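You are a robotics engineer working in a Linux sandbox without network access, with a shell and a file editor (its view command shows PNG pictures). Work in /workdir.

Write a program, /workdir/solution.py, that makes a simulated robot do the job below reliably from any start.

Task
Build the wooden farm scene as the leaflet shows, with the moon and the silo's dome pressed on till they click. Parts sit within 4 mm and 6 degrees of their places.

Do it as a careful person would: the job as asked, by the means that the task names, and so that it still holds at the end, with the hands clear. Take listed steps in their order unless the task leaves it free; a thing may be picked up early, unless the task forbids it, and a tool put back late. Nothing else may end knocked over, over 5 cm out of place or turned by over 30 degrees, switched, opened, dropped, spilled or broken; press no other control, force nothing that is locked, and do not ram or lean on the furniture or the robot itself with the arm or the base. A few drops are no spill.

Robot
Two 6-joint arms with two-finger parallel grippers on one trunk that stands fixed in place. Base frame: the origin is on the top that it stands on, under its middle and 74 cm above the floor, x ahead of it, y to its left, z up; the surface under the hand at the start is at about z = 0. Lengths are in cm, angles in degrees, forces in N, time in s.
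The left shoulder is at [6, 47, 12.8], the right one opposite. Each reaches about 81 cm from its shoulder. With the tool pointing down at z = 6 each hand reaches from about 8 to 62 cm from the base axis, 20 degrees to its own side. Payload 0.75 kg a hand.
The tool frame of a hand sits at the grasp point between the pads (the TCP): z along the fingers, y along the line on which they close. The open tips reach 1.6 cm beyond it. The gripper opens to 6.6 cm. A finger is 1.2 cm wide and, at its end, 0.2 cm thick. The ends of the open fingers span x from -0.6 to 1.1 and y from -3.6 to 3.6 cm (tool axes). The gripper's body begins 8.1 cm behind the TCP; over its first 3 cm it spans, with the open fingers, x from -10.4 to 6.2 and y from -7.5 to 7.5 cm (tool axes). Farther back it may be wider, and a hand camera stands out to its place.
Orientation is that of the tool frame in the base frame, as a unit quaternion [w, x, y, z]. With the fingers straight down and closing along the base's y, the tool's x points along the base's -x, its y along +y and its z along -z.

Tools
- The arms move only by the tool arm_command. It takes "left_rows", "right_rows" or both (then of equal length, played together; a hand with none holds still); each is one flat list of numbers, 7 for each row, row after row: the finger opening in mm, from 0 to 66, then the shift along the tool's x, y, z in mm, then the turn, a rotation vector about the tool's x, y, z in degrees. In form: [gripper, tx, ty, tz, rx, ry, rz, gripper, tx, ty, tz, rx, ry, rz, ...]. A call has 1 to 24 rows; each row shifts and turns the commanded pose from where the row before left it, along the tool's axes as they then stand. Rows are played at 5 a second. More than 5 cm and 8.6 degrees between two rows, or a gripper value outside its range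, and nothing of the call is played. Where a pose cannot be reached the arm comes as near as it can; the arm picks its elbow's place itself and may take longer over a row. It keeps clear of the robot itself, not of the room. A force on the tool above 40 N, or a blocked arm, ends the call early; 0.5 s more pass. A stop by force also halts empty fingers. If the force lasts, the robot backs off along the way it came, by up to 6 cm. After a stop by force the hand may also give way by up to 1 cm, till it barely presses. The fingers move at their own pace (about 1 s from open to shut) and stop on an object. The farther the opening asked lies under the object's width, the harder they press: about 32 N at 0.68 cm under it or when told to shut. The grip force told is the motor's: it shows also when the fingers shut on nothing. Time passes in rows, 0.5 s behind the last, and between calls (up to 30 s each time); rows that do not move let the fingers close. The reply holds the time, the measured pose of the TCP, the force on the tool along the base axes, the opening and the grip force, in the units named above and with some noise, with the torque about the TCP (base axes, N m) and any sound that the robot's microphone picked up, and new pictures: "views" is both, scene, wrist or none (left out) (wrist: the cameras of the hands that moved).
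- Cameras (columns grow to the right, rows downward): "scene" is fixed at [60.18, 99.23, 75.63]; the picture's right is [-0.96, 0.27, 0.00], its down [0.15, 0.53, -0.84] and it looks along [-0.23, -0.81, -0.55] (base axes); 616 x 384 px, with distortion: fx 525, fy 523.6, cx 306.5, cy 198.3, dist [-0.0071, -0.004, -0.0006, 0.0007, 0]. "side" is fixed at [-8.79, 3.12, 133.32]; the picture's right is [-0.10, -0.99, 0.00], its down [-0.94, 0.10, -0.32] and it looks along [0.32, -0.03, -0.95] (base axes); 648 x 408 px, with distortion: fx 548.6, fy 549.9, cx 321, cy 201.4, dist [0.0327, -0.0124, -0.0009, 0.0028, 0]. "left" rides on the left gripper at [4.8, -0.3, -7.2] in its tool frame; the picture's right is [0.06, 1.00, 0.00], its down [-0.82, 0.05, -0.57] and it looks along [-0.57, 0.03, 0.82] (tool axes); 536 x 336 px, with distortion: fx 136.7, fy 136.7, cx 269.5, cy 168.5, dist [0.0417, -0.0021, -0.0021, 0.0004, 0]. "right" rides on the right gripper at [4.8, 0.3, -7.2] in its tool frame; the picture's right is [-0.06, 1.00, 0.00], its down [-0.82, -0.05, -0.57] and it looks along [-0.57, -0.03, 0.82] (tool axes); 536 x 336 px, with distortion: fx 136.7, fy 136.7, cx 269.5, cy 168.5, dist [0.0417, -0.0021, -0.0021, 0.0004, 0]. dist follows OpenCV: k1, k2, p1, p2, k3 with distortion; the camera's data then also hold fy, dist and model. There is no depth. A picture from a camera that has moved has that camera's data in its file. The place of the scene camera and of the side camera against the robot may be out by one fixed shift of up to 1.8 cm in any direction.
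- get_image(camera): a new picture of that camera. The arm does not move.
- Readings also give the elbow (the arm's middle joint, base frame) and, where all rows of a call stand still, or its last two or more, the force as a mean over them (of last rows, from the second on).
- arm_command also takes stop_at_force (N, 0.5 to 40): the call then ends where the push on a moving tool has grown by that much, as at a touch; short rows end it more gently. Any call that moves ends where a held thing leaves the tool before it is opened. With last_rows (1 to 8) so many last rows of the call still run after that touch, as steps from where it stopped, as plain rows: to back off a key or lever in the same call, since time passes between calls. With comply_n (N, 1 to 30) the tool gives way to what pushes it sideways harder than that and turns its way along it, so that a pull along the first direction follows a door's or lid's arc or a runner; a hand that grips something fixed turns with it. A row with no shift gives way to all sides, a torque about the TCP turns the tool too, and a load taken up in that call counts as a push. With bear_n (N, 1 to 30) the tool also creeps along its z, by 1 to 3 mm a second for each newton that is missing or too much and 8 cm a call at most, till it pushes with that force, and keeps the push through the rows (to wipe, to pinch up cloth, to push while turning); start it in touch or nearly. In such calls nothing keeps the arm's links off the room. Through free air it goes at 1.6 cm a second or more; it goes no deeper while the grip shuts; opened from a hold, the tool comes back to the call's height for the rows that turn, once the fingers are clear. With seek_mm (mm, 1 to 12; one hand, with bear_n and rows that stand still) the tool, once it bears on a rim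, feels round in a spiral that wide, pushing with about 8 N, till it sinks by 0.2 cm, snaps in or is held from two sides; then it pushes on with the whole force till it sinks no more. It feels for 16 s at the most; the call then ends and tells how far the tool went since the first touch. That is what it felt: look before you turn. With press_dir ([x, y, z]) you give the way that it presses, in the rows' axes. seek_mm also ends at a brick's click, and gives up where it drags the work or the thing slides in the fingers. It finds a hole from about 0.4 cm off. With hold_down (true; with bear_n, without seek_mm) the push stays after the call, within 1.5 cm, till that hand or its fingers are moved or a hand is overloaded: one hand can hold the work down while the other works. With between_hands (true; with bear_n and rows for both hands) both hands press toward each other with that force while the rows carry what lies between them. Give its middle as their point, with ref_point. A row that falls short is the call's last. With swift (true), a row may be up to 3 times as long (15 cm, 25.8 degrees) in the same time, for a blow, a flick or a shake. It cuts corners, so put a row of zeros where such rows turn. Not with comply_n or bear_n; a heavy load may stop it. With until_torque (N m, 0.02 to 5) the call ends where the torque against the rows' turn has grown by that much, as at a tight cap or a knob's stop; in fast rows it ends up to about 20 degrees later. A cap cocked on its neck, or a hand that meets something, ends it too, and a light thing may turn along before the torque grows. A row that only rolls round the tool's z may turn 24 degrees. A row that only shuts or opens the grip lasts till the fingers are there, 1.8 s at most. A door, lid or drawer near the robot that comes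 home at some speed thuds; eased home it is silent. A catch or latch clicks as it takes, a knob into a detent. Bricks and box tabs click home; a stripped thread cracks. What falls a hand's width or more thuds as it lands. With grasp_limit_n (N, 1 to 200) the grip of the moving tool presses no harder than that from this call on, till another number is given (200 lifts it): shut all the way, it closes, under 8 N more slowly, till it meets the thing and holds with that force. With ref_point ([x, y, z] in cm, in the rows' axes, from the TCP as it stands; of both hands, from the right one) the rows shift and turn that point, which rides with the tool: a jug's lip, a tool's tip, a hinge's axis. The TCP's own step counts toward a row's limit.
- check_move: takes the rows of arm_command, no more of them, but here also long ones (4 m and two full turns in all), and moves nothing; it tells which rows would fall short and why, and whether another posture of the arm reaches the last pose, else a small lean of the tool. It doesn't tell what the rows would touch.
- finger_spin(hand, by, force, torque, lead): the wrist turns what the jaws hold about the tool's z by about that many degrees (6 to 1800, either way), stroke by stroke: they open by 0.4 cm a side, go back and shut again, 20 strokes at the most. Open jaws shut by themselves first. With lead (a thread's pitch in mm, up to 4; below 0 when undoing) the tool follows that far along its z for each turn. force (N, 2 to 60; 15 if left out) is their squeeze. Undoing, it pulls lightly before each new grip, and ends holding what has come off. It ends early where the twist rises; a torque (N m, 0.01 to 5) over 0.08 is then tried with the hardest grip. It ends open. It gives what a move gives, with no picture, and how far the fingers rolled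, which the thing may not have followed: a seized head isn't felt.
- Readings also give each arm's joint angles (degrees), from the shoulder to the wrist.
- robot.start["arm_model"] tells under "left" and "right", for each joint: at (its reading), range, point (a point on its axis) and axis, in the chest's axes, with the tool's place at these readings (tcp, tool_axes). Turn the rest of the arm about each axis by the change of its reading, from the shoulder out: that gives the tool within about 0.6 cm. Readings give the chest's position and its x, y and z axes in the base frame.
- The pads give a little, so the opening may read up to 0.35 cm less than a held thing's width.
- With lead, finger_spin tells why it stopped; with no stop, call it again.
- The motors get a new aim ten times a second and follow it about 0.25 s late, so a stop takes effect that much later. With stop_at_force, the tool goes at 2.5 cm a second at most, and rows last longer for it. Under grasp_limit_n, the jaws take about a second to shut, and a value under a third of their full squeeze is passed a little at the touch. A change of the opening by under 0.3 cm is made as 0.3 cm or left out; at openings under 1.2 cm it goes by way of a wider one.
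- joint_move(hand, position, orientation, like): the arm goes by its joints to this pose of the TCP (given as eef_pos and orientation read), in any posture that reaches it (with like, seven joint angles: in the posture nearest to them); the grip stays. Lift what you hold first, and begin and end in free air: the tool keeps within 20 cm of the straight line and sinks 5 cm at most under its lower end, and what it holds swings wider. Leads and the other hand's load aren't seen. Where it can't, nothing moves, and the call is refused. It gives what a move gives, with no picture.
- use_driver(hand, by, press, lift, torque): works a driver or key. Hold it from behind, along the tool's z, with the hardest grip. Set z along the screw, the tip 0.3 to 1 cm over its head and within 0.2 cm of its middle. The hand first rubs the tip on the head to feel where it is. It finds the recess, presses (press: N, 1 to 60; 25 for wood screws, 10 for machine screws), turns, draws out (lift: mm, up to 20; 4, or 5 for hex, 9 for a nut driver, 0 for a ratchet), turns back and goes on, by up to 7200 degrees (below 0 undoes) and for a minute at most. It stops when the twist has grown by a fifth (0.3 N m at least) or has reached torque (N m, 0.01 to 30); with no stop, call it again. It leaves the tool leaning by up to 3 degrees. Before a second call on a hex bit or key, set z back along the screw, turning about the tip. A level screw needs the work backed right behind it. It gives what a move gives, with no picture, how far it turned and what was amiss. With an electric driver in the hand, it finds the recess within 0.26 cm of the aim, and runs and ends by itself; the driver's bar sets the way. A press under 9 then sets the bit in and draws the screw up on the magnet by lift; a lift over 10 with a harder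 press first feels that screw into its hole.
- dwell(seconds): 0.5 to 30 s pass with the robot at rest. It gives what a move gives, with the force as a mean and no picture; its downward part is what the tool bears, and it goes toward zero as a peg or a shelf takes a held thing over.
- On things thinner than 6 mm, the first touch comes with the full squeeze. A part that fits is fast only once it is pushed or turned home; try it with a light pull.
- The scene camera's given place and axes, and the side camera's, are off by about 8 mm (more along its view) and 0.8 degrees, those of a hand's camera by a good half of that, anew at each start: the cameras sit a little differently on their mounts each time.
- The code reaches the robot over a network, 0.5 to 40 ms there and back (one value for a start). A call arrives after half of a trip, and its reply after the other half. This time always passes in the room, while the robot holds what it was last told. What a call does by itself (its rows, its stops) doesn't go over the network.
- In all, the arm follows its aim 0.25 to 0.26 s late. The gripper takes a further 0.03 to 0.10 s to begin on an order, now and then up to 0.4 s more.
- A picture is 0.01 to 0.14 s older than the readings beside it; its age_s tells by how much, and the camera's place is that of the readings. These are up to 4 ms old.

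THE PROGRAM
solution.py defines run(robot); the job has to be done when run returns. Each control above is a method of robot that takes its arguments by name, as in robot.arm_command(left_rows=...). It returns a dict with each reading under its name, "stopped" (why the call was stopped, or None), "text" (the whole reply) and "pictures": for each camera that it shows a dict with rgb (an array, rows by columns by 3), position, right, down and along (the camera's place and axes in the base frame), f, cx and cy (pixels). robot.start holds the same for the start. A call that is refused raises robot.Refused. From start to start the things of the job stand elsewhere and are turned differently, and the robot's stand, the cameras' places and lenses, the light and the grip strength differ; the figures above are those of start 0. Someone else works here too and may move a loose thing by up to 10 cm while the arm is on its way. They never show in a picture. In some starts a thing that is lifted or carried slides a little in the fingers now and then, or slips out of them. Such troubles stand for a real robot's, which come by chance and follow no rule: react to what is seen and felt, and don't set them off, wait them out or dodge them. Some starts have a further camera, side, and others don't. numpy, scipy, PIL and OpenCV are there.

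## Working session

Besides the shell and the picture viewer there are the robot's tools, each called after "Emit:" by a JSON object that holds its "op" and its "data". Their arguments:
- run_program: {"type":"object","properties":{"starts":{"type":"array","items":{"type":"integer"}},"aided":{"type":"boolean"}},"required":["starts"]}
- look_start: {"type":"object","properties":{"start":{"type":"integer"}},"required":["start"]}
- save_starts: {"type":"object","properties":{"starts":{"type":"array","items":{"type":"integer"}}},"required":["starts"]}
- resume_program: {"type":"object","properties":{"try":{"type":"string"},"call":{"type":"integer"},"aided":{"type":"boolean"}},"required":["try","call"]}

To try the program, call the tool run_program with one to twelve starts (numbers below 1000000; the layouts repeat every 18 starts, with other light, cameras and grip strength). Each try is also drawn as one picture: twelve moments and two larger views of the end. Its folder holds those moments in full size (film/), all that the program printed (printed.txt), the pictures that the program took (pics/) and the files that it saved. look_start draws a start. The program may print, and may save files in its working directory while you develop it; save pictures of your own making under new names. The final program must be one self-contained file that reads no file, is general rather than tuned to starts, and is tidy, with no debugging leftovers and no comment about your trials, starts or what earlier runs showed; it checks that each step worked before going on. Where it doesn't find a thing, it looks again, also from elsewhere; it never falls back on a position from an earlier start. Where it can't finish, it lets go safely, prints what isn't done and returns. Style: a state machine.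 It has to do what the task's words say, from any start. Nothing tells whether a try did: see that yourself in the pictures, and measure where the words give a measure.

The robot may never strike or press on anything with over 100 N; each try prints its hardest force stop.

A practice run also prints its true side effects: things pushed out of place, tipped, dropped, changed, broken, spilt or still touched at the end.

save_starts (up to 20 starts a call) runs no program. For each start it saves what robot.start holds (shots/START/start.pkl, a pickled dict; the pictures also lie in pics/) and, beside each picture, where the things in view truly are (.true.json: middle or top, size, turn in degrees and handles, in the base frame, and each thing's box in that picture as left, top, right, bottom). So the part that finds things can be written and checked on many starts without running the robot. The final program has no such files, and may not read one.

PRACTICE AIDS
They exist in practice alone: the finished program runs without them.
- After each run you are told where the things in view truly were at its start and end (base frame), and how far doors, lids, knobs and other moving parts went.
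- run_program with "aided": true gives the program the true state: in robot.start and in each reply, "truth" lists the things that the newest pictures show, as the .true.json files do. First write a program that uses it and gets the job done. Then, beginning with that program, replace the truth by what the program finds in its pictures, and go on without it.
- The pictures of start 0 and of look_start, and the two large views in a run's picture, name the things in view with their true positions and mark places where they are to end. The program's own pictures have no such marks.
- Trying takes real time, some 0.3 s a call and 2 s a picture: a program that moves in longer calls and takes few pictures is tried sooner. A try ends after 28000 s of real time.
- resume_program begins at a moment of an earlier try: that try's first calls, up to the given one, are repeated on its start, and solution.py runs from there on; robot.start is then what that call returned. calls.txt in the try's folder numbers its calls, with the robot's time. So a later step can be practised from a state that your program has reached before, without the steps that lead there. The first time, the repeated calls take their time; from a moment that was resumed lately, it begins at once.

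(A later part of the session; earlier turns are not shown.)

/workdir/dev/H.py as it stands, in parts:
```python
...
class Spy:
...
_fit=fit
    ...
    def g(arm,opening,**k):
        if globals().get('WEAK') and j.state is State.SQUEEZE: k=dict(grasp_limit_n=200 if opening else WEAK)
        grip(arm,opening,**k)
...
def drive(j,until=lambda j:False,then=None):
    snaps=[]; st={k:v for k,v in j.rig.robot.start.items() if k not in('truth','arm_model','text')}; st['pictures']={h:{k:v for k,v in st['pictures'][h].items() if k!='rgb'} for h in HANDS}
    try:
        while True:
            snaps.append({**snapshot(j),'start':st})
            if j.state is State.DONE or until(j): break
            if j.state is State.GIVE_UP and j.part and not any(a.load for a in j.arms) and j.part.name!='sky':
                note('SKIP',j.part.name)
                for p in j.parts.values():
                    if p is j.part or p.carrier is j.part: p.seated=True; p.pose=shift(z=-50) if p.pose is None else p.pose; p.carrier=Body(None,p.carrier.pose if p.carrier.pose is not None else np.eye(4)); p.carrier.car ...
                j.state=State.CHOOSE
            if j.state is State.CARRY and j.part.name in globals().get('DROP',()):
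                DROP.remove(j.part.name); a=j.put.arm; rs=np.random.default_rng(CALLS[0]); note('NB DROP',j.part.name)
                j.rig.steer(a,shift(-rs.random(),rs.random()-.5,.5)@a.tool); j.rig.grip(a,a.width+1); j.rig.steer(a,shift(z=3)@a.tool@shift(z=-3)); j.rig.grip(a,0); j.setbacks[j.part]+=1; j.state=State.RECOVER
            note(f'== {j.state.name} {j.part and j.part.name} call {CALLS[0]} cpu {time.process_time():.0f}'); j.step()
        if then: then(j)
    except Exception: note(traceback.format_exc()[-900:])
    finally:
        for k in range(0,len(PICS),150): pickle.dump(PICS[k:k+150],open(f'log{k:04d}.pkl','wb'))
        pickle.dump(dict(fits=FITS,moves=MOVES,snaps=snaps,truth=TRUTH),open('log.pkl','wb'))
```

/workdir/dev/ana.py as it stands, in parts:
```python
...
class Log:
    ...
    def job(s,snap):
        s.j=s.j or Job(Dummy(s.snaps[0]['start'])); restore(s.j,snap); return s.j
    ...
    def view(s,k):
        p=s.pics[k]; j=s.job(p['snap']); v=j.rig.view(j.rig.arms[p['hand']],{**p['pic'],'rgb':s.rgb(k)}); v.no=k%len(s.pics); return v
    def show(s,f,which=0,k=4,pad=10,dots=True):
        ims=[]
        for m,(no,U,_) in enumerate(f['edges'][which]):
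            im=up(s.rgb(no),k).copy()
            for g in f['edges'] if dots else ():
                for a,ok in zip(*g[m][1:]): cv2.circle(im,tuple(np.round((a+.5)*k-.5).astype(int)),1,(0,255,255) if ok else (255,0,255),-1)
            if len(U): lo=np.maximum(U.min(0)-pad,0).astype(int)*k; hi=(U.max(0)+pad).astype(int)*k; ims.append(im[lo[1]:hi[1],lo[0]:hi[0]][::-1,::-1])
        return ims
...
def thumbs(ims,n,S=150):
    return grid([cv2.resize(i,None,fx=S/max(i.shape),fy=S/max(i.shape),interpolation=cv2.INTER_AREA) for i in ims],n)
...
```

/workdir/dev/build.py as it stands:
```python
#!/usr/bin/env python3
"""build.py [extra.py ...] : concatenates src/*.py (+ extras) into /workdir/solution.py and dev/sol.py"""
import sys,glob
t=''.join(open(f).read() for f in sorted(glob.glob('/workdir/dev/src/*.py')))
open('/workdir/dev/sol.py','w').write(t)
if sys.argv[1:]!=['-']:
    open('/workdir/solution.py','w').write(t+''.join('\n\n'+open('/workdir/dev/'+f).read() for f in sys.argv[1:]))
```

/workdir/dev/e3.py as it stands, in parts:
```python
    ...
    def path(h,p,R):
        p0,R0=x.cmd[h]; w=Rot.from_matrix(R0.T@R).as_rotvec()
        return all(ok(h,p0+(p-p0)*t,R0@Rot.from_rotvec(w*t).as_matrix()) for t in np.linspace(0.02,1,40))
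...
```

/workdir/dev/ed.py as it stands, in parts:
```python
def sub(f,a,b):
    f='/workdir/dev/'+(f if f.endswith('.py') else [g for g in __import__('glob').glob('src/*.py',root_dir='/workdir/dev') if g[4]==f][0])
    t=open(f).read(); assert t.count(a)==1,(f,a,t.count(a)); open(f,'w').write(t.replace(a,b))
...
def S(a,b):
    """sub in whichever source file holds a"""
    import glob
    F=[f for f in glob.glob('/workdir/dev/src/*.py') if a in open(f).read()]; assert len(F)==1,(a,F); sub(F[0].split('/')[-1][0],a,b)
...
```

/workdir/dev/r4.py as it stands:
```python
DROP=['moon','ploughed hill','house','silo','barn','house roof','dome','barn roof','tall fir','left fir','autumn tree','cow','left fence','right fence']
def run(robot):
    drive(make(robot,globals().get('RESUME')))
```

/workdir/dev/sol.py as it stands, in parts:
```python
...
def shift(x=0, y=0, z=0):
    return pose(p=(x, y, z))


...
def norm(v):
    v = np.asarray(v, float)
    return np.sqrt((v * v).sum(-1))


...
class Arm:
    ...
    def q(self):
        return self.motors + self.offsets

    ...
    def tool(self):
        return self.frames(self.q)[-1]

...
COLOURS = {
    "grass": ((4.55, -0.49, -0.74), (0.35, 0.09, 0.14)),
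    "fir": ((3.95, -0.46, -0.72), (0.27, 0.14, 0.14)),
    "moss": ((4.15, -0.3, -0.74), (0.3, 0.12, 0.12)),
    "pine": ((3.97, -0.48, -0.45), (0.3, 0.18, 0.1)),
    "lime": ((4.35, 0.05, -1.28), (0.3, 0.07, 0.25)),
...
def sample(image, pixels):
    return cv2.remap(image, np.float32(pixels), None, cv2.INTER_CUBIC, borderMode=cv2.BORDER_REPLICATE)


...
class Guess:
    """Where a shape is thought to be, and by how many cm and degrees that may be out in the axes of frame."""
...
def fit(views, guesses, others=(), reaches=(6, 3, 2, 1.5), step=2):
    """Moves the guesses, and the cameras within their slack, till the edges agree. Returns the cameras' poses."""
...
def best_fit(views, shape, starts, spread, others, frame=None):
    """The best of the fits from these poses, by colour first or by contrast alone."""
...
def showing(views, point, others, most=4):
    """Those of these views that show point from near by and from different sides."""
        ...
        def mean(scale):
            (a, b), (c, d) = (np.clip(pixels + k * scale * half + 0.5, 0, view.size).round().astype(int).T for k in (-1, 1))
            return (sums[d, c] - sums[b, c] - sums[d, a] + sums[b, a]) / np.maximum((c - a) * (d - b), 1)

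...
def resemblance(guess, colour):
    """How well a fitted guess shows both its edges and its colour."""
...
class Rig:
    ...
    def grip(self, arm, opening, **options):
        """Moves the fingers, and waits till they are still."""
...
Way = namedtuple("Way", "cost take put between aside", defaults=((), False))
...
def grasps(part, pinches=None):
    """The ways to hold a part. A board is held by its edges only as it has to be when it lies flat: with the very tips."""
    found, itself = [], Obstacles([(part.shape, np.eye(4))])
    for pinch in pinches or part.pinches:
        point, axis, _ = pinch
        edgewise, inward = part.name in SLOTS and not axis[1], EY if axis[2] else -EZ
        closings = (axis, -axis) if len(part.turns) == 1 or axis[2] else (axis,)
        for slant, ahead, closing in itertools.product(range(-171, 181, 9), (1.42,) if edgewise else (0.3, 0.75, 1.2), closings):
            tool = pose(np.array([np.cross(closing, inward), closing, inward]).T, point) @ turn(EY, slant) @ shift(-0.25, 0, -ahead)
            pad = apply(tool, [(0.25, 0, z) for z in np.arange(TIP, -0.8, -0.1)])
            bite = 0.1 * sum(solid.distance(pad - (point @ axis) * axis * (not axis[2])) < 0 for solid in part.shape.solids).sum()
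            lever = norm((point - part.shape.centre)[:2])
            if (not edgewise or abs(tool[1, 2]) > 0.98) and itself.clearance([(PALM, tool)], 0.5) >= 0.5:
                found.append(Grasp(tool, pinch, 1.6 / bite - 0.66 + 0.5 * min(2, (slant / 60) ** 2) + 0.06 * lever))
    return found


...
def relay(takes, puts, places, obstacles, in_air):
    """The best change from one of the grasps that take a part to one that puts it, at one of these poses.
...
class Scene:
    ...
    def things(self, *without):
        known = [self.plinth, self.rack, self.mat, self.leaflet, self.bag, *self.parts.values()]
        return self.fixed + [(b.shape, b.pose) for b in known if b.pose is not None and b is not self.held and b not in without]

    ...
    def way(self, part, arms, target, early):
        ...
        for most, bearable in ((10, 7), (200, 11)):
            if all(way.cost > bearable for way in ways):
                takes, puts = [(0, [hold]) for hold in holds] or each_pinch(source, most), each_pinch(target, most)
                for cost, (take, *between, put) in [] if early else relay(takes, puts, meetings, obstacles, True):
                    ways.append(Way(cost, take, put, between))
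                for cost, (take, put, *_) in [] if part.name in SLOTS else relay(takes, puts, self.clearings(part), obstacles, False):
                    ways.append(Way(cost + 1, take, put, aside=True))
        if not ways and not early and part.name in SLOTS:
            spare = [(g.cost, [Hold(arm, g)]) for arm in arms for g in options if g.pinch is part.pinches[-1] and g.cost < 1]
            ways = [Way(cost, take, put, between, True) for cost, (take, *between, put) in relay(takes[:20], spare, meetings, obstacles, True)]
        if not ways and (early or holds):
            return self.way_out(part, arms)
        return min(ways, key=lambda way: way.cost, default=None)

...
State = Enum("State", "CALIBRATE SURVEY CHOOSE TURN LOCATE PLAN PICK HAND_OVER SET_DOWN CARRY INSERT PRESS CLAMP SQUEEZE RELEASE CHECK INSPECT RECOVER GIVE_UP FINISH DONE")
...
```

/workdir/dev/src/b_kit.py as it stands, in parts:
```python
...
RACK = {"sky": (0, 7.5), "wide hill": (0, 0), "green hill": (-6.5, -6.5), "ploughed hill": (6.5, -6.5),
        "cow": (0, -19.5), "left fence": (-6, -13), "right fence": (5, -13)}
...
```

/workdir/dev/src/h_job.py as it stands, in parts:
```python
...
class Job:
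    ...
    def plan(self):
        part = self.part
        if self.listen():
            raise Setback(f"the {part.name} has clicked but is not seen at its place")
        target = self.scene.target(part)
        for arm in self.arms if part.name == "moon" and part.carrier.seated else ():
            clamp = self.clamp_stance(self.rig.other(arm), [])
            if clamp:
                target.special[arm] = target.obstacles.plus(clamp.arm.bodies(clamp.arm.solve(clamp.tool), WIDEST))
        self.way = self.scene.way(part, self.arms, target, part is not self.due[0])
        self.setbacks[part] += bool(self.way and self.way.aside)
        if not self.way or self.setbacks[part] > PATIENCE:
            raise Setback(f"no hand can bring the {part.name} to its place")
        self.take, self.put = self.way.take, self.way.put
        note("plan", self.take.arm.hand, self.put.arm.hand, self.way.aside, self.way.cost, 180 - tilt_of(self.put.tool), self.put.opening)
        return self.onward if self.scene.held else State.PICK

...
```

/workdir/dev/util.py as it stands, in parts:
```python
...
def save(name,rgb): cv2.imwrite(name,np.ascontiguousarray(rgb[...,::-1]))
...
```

```bash
cd /workdir/dev; cat > y.py <<'E'
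from ed import *
S("lever = norm((point - part.shape.centre)[:2])","lever = norm((point - part.shape.centre)[:2]) * (0.06 if part.shape.radius > 4 else 0.3)")
S(" + 0.06 * lever))"," + lever))")
S('''g.pinch is part.pinches[-1] and g.cost < 1]
            ways = [Way(cost, take, put, between, True) for cost, (take, *between, put) in relay(takes[:20], spare, meetings, obstacles, True)]
''','''g.pinch is part.pinches[-1] and g.cost < 1.5]
            for cost, (take, *between, put) in relay(sorted(takes, key=lambda t: t[0])[:20], spare, meetings, obstacles, True):
                ways.append(Way(cost, take, put, between, aside=True))
''')
sub('H.py',"if j.state is State.CARRY and","if j.state in(State.CARRY,State.HAND_OVER) and")
sub('H.py',"a=j.put.arm; rs","a=j.take.arm; rs")
sub('H.py',"shift(-rs.random(),rs.random()-.5,.5)@a.tool); j.rig.grip(a,a.width+1)","shift(-rs.random(),-4*rs.random()*np.sign(a.tool[1,3]),1)@a.tool); j.rig.grip(a,a.width+2)")
E
python3 y.py; sed -i "s/^DROP=.*/DROP=['ploughed hill','green hill','silo','tall fir','left fir','right fir','autumn tree','cow','left fence','right fence']/" r4.py; python3 build.py H.py r4.py
```

```text
(no output)
```

Emit:
{"op": "run_program", "data": {"starts": [73,76], "aided": true}}

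```text
start 73: the program ran to its end; ended at 1372 s after 815 calls; force stops 0; side effects: none; picture: runs/039_start73/film.png
truly, at the start (base frame, cm): farm plinth middle [35.0, 3.0, 2.5], turned -90.0 degrees; night sky panel middle [51.6, 30.0, 8.4], turned -90.0 degrees; wide hill middle [44.5, 30.0, 5.3], turned -90.0 degrees; dark green hill middle [38.0, 36.5, 3.7], turned -90.0 degrees; ploughed hill middle [38.0, 23.5, 3.4], turned -90.0 degrees; picket fence middle [31.5, 36.0, 2.6], turned -90.0 degrees; picket fence middle [31.5, 25.0, 2.6], turned -90.0 degrees; wooden cow middle [25.0, 30.4, 3.0], turned -90.0 degrees; tall fir middle [51.4, -7.1, 5.0], turned 158.0 degrees; short fir middle [54.8, -36.4, 4.0], turned -83.0 degrees; short fir middle [42.4, -23.1, 4.0], turned -75.0 degrees; autumn tree middle [44.2, -36.6, 3.3], turned -132.0 degrees; wooden barn middle [37.4, -17.2, 2.8], turned -78.0 degrees; barn roof middle [28.9, -36.5, 2.1], turned 80.0 degrees; wooden house middle [55.8, -30.9, 2.9], turned 100.0 degrees; house roof middle [31.1, -28.4, 2.1], turned 6.0 degrees
truly, at the end (base frame, cm): farm plinth middle [34.9, 3.0, 2.5], turned -90.0 degrees; night sky panel middle [42.3, 3.0, 9.7], turned -90.0 degrees; wide hill middle [40.2, 3.0, 6.6], turned -90.0 degrees; dark green hill middle [29.6, 39.6, 2.4], turned -153.0 degrees; ploughed hill middle [38.1, -2.5, 4.7], turned -90.0 degrees; picket fence middle [31.6, 35.9, 2.6], turned -90.0 degrees; picket fence middle [31.5, 25.0, 2.6], turned -90.0 degrees; wooden cow middle [25.0, 30.3, 3.0], turned -90.0 degrees; tall fir middle [51.4, -7.1, 5.0], turned 159.0 degrees; short fir middle [54.8, -36.4, 4.0], turned -83.0 degrees; short fir middle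 [42.4, -23.1, 4.0], turned -75.0 degrees; autumn tree middle [44.2, -36.6, 3.3], turned -132.0 degrees; wooden barn middle [37.4, -17.2, 2.8], turned -78.0 degrees; barn roof middle [28.9, -36.5, 2.1], turned 80.0 degrees; wooden house middle [55.9, -30.9, 2.8], turned 99.0 degrees; house roof middle [31.1, -28.4, 2.1], turned 6.0 degrees

start 76: the program ran to its end; ended at 3316 s after 2254 calls; force stops 0; side effects: none; picture: runs/039_start76/film.png
truly, at the start (base frame, cm): farm plinth middle [30.0, -2.0, 2.5], turned -90.0 degrees; night sky panel middle [46.6, 25.0, 8.4], turned -90.0 degrees; wide hill middle [39.5, 25.0, 5.3], turned -90.0 degrees; dark green hill middle [33.0, 31.5, 3.7], turned -90.0 degrees; ploughed hill middle [33.0, 18.5, 3.4], turned -90.0 degrees; picket fence middle [26.5, 31.0, 2.6], turned -90.0 degrees; picket fence middle [26.5, 20.0, 2.6], turned -90.0 degrees; wooden cow middle [20.0, 25.4, 3.0], turned -90.0 degrees; tall fir middle [46.3, 0.8, 5.0], turned 27.0 degrees; short fir middle [32.2, -43.0, 3.4], turned 9.0 degrees; short fir middle [51.0, -31.5, 3.4], turned -61.0 degrees; autumn tree middle [43.9, -39.1, 3.3], turned 171.0 degrees; wooden barn middle [38.4, -20.2, 2.8], turned -132.0 degrees; barn roof middle [28.0, -22.0, 2.1], turned -90.0 degrees; wooden house middle [40.6, -27.4, 3.0], turned -70.0 degrees; house roof middle [24.8, -35.5, 2.1], turned -18.0 degrees
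truly, at the end (base frame, cm): farm plinth middle [30.0, -2.0, 2.5], turned -90.0 degrees; night sky panel middle [37.4, -2.0, 9.7], turned -90.0 degrees; wide hill middle [35.3, -2.0, 6.6], turned -90.0 degrees; dark green hill middle [36.3, 31.1, 1.5], turned -84.0 degrees; ploughed hill middle [33.2, -7.5, 4.7], turned -90.0 degrees; picket fence middle [22.4, 5.5, 3.9], turned -90.0 degrees; picket fence middle [21.8, 15.3, 0.9], turned -37.0 degrees; wooden cow middle [22.8, -1.6, 4.3], turned -90.0 degrees; tall fir middle [30.6, -12.0, 6.3], turned 74.0 degrees; short fir middle [25.4, 8.0, 5.3], turned 141.0 degrees; short fir middle [25.4, -12.0, 5.3], turned -55.0 degrees; autumn tree middle [26.4, -3.2, 4.5], turned -178.0 degrees; wooden barn middle [29.2, 4.2, 5.4], turned -90.0 degrees; barn roof middle [29.2, 4.3, 8.3], turned -90.0 degrees; wooden house middle [28.5, -7.2, 5.6], turned -90.0 degrees; house roof middle [28.5, -7.1, 8.7], turned 90.0 degrees
```

```bash
cd /workdir/dev; ./b | sed 's/ the [a-z ]* is not where it was//g'
```

```text
039_start73 <57 SURVEY None the house roof is not found> <151 NB hard route right> <151 NB hard route right> <151 NB hard route right> <151 SURVEY None the house roof is not found> <275 NB hard route right> <275 NB hard route right> ?house roof 0.47 26 31.01 -28.45 0.74 1 sky:l1 moo:r4 wh:l1(0.85 0.23 0.35) <641 NB DROP ploughed hill> <666 LOCATE ploughed hill> ph:lr1 <774 NB DROP green hill> <799 LOCATE green hill> !!AttributeError: 'Hold' object has no attribute 'tool' calls 815
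039_start76 sky:l4 moo:r1(0.82 0.04 3.18) wh:l1 <339 NB DROP ploughed hill> <373 PICK ploughed hill> <379 LOCATE ploughed hill> <393 PLAN ploughed hill no hand can bring the ploughed hill to its place> <401 PLAN ploughed hill no hand can bring the ploughed hill to its place> ph:lr1 <503 NB DROP green hill> <528 LOCATE green hill> <544 PLAN green hill no hand can bring the green hill to its place> <552 PLAN green hill no hand can bring the green hill to its place> <560 PLAN green hill no hand can bring the green hill to its place> <569 PLAN green hill no hand can bring the green hill to its place> <569 SKIP green hill> hou:r1 <637 NB DROP silo> <662 LOCATE silo> <678 NB hard route left> sil:l1 bar:r1 hrf:r1 dom:r2(0.88 0.10 4.87) <928 NB snap -1.80 11.80> dom:r0(0.75 0.17 3.89) brf:r1 <1022 NB DROP tall fir> <1049 LOCATE tall fir> tfr:aside tfr:r1 <1179 NB DROP left fir> lfr:r1 <1283 NB DROP right fir> <1308 LOCATE right fir> rfr:aside rfr:r1 <1434 NB DROP autumn tree> <1459 LOCATE autumn tree> at:r1 <1553 NB DROP cow> <1578 LOCATE cow> <1588 SURVEY cow the cow is not found> <1667 SURVEY cow the cow is not found> ?cow 0.49 20 19.6 25.66 2.67 87 cow:lr2 <1944 NB DROP left fence> <1969 LOCATE left fence> lfe:lr2 <2086 NB DROP right fence> <2111 LOCATE right fence> <2188 LOCATE right fence> <2198 LOCATE right fence> <2212 LOCATE right fence> <2228 LOCATE right fence> <2228 SKIP right fence> <2236 NB final right fence 0.00 0.00 -9.12 -22.39 -51.98 -0.08 -0.18 90.07> calls 2252
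```

```bash
cd /workdir/dev; cat sv.py; cat > x.py <<'E'
from ana import *
L=Log('039_start73')
s=[s for s in L.snaps if s['state']=='CHOOSE'][0]; T=s['parts']['house roof']['pose']
ks=[k for k,p in enumerate(L.pics) if p['snap']['state']=='SURVEY' and p['calls']<150]
vs=[L.view(k) for k in ks]; j=L.job(s); p=j.parts['house roof']; S=j.scene
print([a.tint for a in j.arms])
near=showing(vs,p.centre,S.things(p)); g=best_fit(near,p.shape,[T],(1,1,.3,4,4,15),S.things(p)); print(g.quality,resemblance(g,p.colour))
for e in g.edges:
    own=e.at[e.outline]; t=sample(e.view.tone,(own+(own.mean(0)-own)*.35)[None])[0]; print(L.pics[e.view.no]['hand'],np.percentile(t,[10,50,90],axis=0).T.ravel(),e.borne_out/e.boldness.sum())
save('/tmp/a.png',thumbs(L.show(FITS[-1],0,5,20),4,220))
E
python3 x.py; ./w 039_start76 2111 2228 'stick|pq|down|plinth|== REC|== CHO' 120
```

```text
"""sv.py RUN... : offline search on the first survey's views; prints merits, flags wrong ones"""
from ana import *
NAMES={'short fir':'fir','wooden barn':'barn','wooden house':'house'}
def bench(r,ims,most=14):
    L=Log(r); K=[k for k,p in enumerate(L.pics) if p['snap']['state']=='SURVEY' and p['snap']['part'] is None]
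    V=[]
    for k in K:
        v=L.view(k)
        if all(norm(gap(v.pose,w.pose))>1 for w in V) and len(V)<most: V.append(v)
    S=L.job(L.pics[K[0]]['snap']).scene; T=truth(int(L.dir.split('start')[1])%18); o=[]; t0=time.time()
    import ana; M={}; ana.note=lambda a,n,m,*r:M.update({n:m}); S.identify(V)
    for n in [n for n in S.parts if n not in RACK]:
        p=S.parts[n]; m,P=M.get(n),p.pose
        if P is None: o.append(n+':NONE'); continue
        t=min([t for t in T if NAMES.get(t['name'],t['name'])==p.kind],key=lambda t:norm(p.centre-t['centre']),default=None)
        bad=t and (norm(p.centre-t['centre'])>1.3 or abs(t['tilt']-tilt_of(P))>10) or not t and tilt_of(P)>20
        o.append(f"{n[:2]+n[-1]}:{m*100:.0f}"+(f'WRONG{p.centre.round()}{tilt_of(P):.0f}' if bad else ''))
        if bad or m<.6: fit(showing(V,p.centre,S.things(p)),[Guess(p.shape,P,[.01]*6)],S.things(p),(2,1.5)); ims+=L.show(FITS[-1])[:2]
        if m<.4: p.pose=None
    print(L.dir[14:],len(V),*o,round(time.time()-t0),flush=True)
if __name__=='__main__':
    ims=[]
    for a in sys.argv[1:]:
        for d in sorted(glob.glob(f'/workdir/runs/{a}*')): bench(d[14:],ims)
    if ims: save('/tmp/a.png',thumbs(ims[:24],8,130))
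[array([ 0.  ,  0.07, -0.06]), array([ 0.  , -0.01, -0.02])]
0.4439582064563426 0.3910947990065132
right [ 4.54  4.7   4.75  0.06  0.08  0.1  -0.02  0.01  0.02] 0.47377293104087514
right [ 4.39  4.43  4.49  0.07  0.09  0.11 -0.02 -0.    0.01] 0.3984485560599404
right [ 3.62  4.41  4.54  0.08  0.1   0.23 -0.22 -0.03  0.02] 0.46533272171052475
right [ 4.14  4.26  4.62  0.06  0.1   0.14 -0.04  0.    0.02] 0.4559870561752494
== LOCATE right fence call 2111
located 0.19 [-0.01 -0.38 -0.41 -5.09 -0.99 -2.53]
around 0.48
SETBACK LOCATE right fence the right fence is not where it was 
== LOCATE right fence call 2121
== SURVEY right fence call 2121
found right fence 0.63 17 [51.39 -5.11 3.73] 106
== LOCATE right fence call 2188
located 0.42 [-0.03 -0.22 0.3 -2.19 12.46 -0.38]
around 0.68
SETBACK LOCATE right fence the right fence is not where it was 
== LOCATE right fence call 2198
located 0.40 [0.12 -0.84 -0.5 -3.96 -0.54 -0.95]
around 0.61
SETBACK LOCATE right fence the right fence is not where it was 
== LOCATE right fence call 2206
== SURVEY right fence call 2206
found right fence 0.63 2 [52.96 -5.16 1.1] 27
== LOCATE right fence call 2212
located 0.42 [0.36 0. -0.21 3.44 9.75 -0.35]
around 0.62
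SETBACK LOCATE right fence the right fence is not where it was 
== LOCATE right fence call 2220
== SURVEY right fence call 2220
found right fence 0.69 2 [53.23 -10.33 0.46] 15
== LOCATE right fence call 2228
located 0.32 [0.94 -0. -0.17 3.87 -4.29 -0.51]
around 0.60
SETBACK LOCATE right fence the right fence is not where it was 
SKIP right fence
```

View /tmp/a.png

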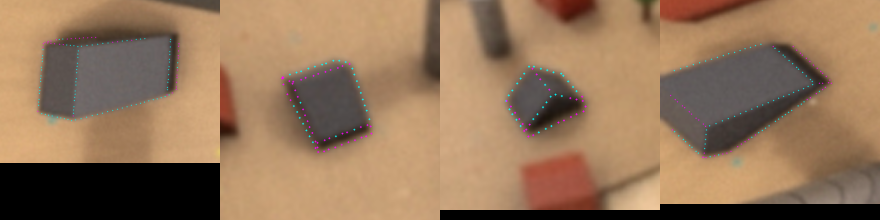

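```bash
cd /workdir/dev; sed -i 's/180 - tilt_of(self.put.tool), self.put.opening)/self.put.grasp.pinch[0])/' src/h_job.py; python3 build.py -; cat > cs.py <<'E'
"""collects, per run, the survey views and the first located pose of each part -> bench/*.pkl"""
from ana import *
import os
os.makedirs('bench',exist_ok=True)
for d in sorted(sum((glob.glob(f'/workdir/runs/{r}_*') for r in sys.argv[1:]),[])):
    if not os.path.exists(d+'/log.pkl'): continue
    L=Log(d[14:]); P={}
    for s in L.snaps:
        if s['state']=='PLAN' and s['part'] not in P: P[s['part']]=s['parts'][s['part']]['pose']
    s0=[s for s in L.snaps if s['state']=='CHOOSE'][0]
    for n in list(P):
        if norm((P[n]-s0['parts'][n]['pose'])[:3,3])>3: P[n]=s0['parts'][n]['pose']
    K=[p for p in L.pics if p['snap']['state']=='SURVEY' and p['snap']['part'] is None][:14]
    pickle.dump(dict(pics=K,snaps=[L.snaps[0],s0],P=P),open('bench/'+d[14:]+'.pkl','wb'))
E
python3 cs.py 034 036 039; cat > x.py <<'E'
from ana import *
import collections
D=collections.defaultdict(list)
for f in sorted(glob.glob('bench/*.pkl')):
    L=Log.__new__(Log); vars(L).update(pickle.load(open(f,'rb'))); L.j=None
    V=[L.view(k) for k in range(len(L.pics))]; j=L.job(L.snaps[1]); S=j.scene; o=[]
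    for n,T in L.P.items():
        if n in RACK: continue
        p=j.parts[n]; p.pose=T; near=showing(V,p.centre,S.things(p))
        g=Guess(p.shape,T,(1,1,.3,4,4,15)); _fit(near,[g],S.things(p),(3,2,1.5)) if 0 else fit(near,[g],S.things(p),(3,2,1.5))
        t=np.vstack([sample(e.view.tone,(e.at[m]+(e.at[m].mean(0)-e.at[m])*.35)[None])[0] for e in g.edges for m in [e.outline&(e.before==p.colour)] if m.any()])
        D[p.colour].append((f[6:-4],t,g.quality,resemblance(g,p.colour)))
pickle.dump(D,open('col2.pkl','wb'))
for c,v in D.items():
    M=np.array([np.median(t,0) for _,t,_,_ in v]); A=np.vstack([t for _,t,_,_ in v]); q=np.percentile(A,[16,50,84],axis=0)
    print(c,COLOURS[c],'| med',q[1],'sd',(q[2]-q[0])/2,'runs',M.min(0),M.max(0),'res',np.sort([r for *_,r in v])[:4])
E
python3 x.py
```

```text
cream ((5.33, 0.04, -0.14), (0.25, 0.05, 0.07)) | med [ 5.4   0.05 -0.1 ] sd [0.16 0.02 0.03] runs [ 5.1  -0.01 -0.13] [ 5.57  0.08 -0.05] res [0.61 0.66 0.68 0.7 ]
white ((5.1, 0.07, -0.16), (0.3, 0.05, 0.07)) | med [ 5.13  0.09 -0.13] sd [0.31 0.04 0.05] runs [ 4.93  0.07 -0.16] [ 5.41  0.12 -0.07] res [0.66 0.71 0.71 0.74]
grey ((4.62, 0.04, -0.07), (0.33, 0.05, 0.07)) | med [ 4.69  0.08 -0.07] sd [0.34 0.04 0.06] runs [ 4.29  0.05 -0.16] [ 5.16  0.13 -0.02] res [0.73 0.73 0.74 0.74]
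red ((4.35, 1.0, -0.3), (0.4, 0.19, 0.12)) | med [ 4.36  0.99 -0.3 ] sd [0.39 0.18 0.08] runs [ 4.04  0.92 -0.34] [ 4.67  1.04 -0.22] res [0.72 0.74 0.76 0.77]
slate ((4.2, 0.02, -0.03), (0.22, 0.04, 0.06)) | med [4.22 0.04 0.01] sd [0.23 0.03 0.04] runs [ 3.97  0.01 -0.03] [4.56 0.07 0.06] res [0.52 0.63 0.63 0.67]
teal ((4.3, -0.87, 0.0), (0.35, 0.3, 0.08)) | med [ 4.45 -0.69  0.01] sd [0.3  0.12 0.04] runs [ 4.28 -0.77 -0.03] [ 4.86 -0.52  0.06] res [0.81 0.83 0.85 0.86]
maroon ((4.27, 0.63, -0.33), (0.35, 0.11, 0.11)) | med [ 4.32  0.67 -0.29] sd [0.27 0.09 0.08] runs [ 4.09  0.61 -0.34] [ 4.52  0.72 -0.21] res [0.76 0.81 0.82 0.82]
pine ((3.97, -0.48, -0.45), (0.3, 0.18, 0.1)) | med [ 3.91 -0.32 -0.41] sd [0.24 0.14 0.05] runs [ 3.69 -0.41 -0.46] [ 4.22 -0.16 -0.38] res [0.68 0.71 0.73 0.73]
fir ((3.95, -0.46, -0.72), (0.27, 0.14, 0.14)) | med [ 4.04 -0.41 -0.68] sd [0.22 0.12 0.06] runs [ 3.65 -0.54 -0.74] [ 4.43 -0.22 -0.55] res [0.3  0.55 0.63 0.67]
orange ((4.45, 0.75, -0.85), (0.3, 0.14, 0.18)) | med [ 4.44  0.76 -0.8 ] sd [0.26 0.06 0.13] runs [ 4.24  0.65 -0.86] [ 4.82  0.78 -0.63] res [0.56 0.73 0.78 0.78]
```

```bash
cd /workdir/dev; ls; wc -l src/*; cat build.py
```

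```text
H.py
R.py
ana.py
b
bench
build.py
c1.py
c2.py
cams3.pkl
cap.py
col.pkl
col2.pkl
cs.py
d1.py
d2.py
data.py
e1.py
e2.py
e3.py
e4.py
e5.py
ed.py
explib.py
f1.py
f2.py
found.pkl
g1.py
hp
hq.py
hs.py
k1.py
k2.py
k3.py
k4.py
kcal.pkl
kin.py
l1.py
l2.py
m1.py
mfit.py
n
o1.py
o2.py
o3.py
o4.py
p1.py
plinth.pkl
r0.py
r1.py
r2.py
r3.py
r4.py
res.py
sfit.py
sl.py
sol.py
src
sv.py
t1.py
t2.py
t3.py
tones.py
util.py
w
x.py
y.py
   228 src/a_base.py
   227 src/b_kit.py
   228 src/c_arm.py
   453 src/d_see.py
   192 src/e_rig.py
   155 src/f_plan.py
   196 src/g_scene.py
   657 src/h_job.py
  2336 total
#!/usr/bin/env python3
"""build.py [extra.py ...] : concatenates src/*.py (+ extras) into /workdir/solution.py and dev/sol.py"""
import sys,glob
t=''.join(open(f).read() for f in sorted(glob.glob('/workdir/dev/src/*.py')))
open('/workdir/dev/sol.py','w').write(t)
if sys.argv[1:]!=['-']:
    open('/workdir/solution.py','w').write(t+''.join('\n\n'+open('/workdir/dev/'+f).read() for f in sys.argv[1:]))
```

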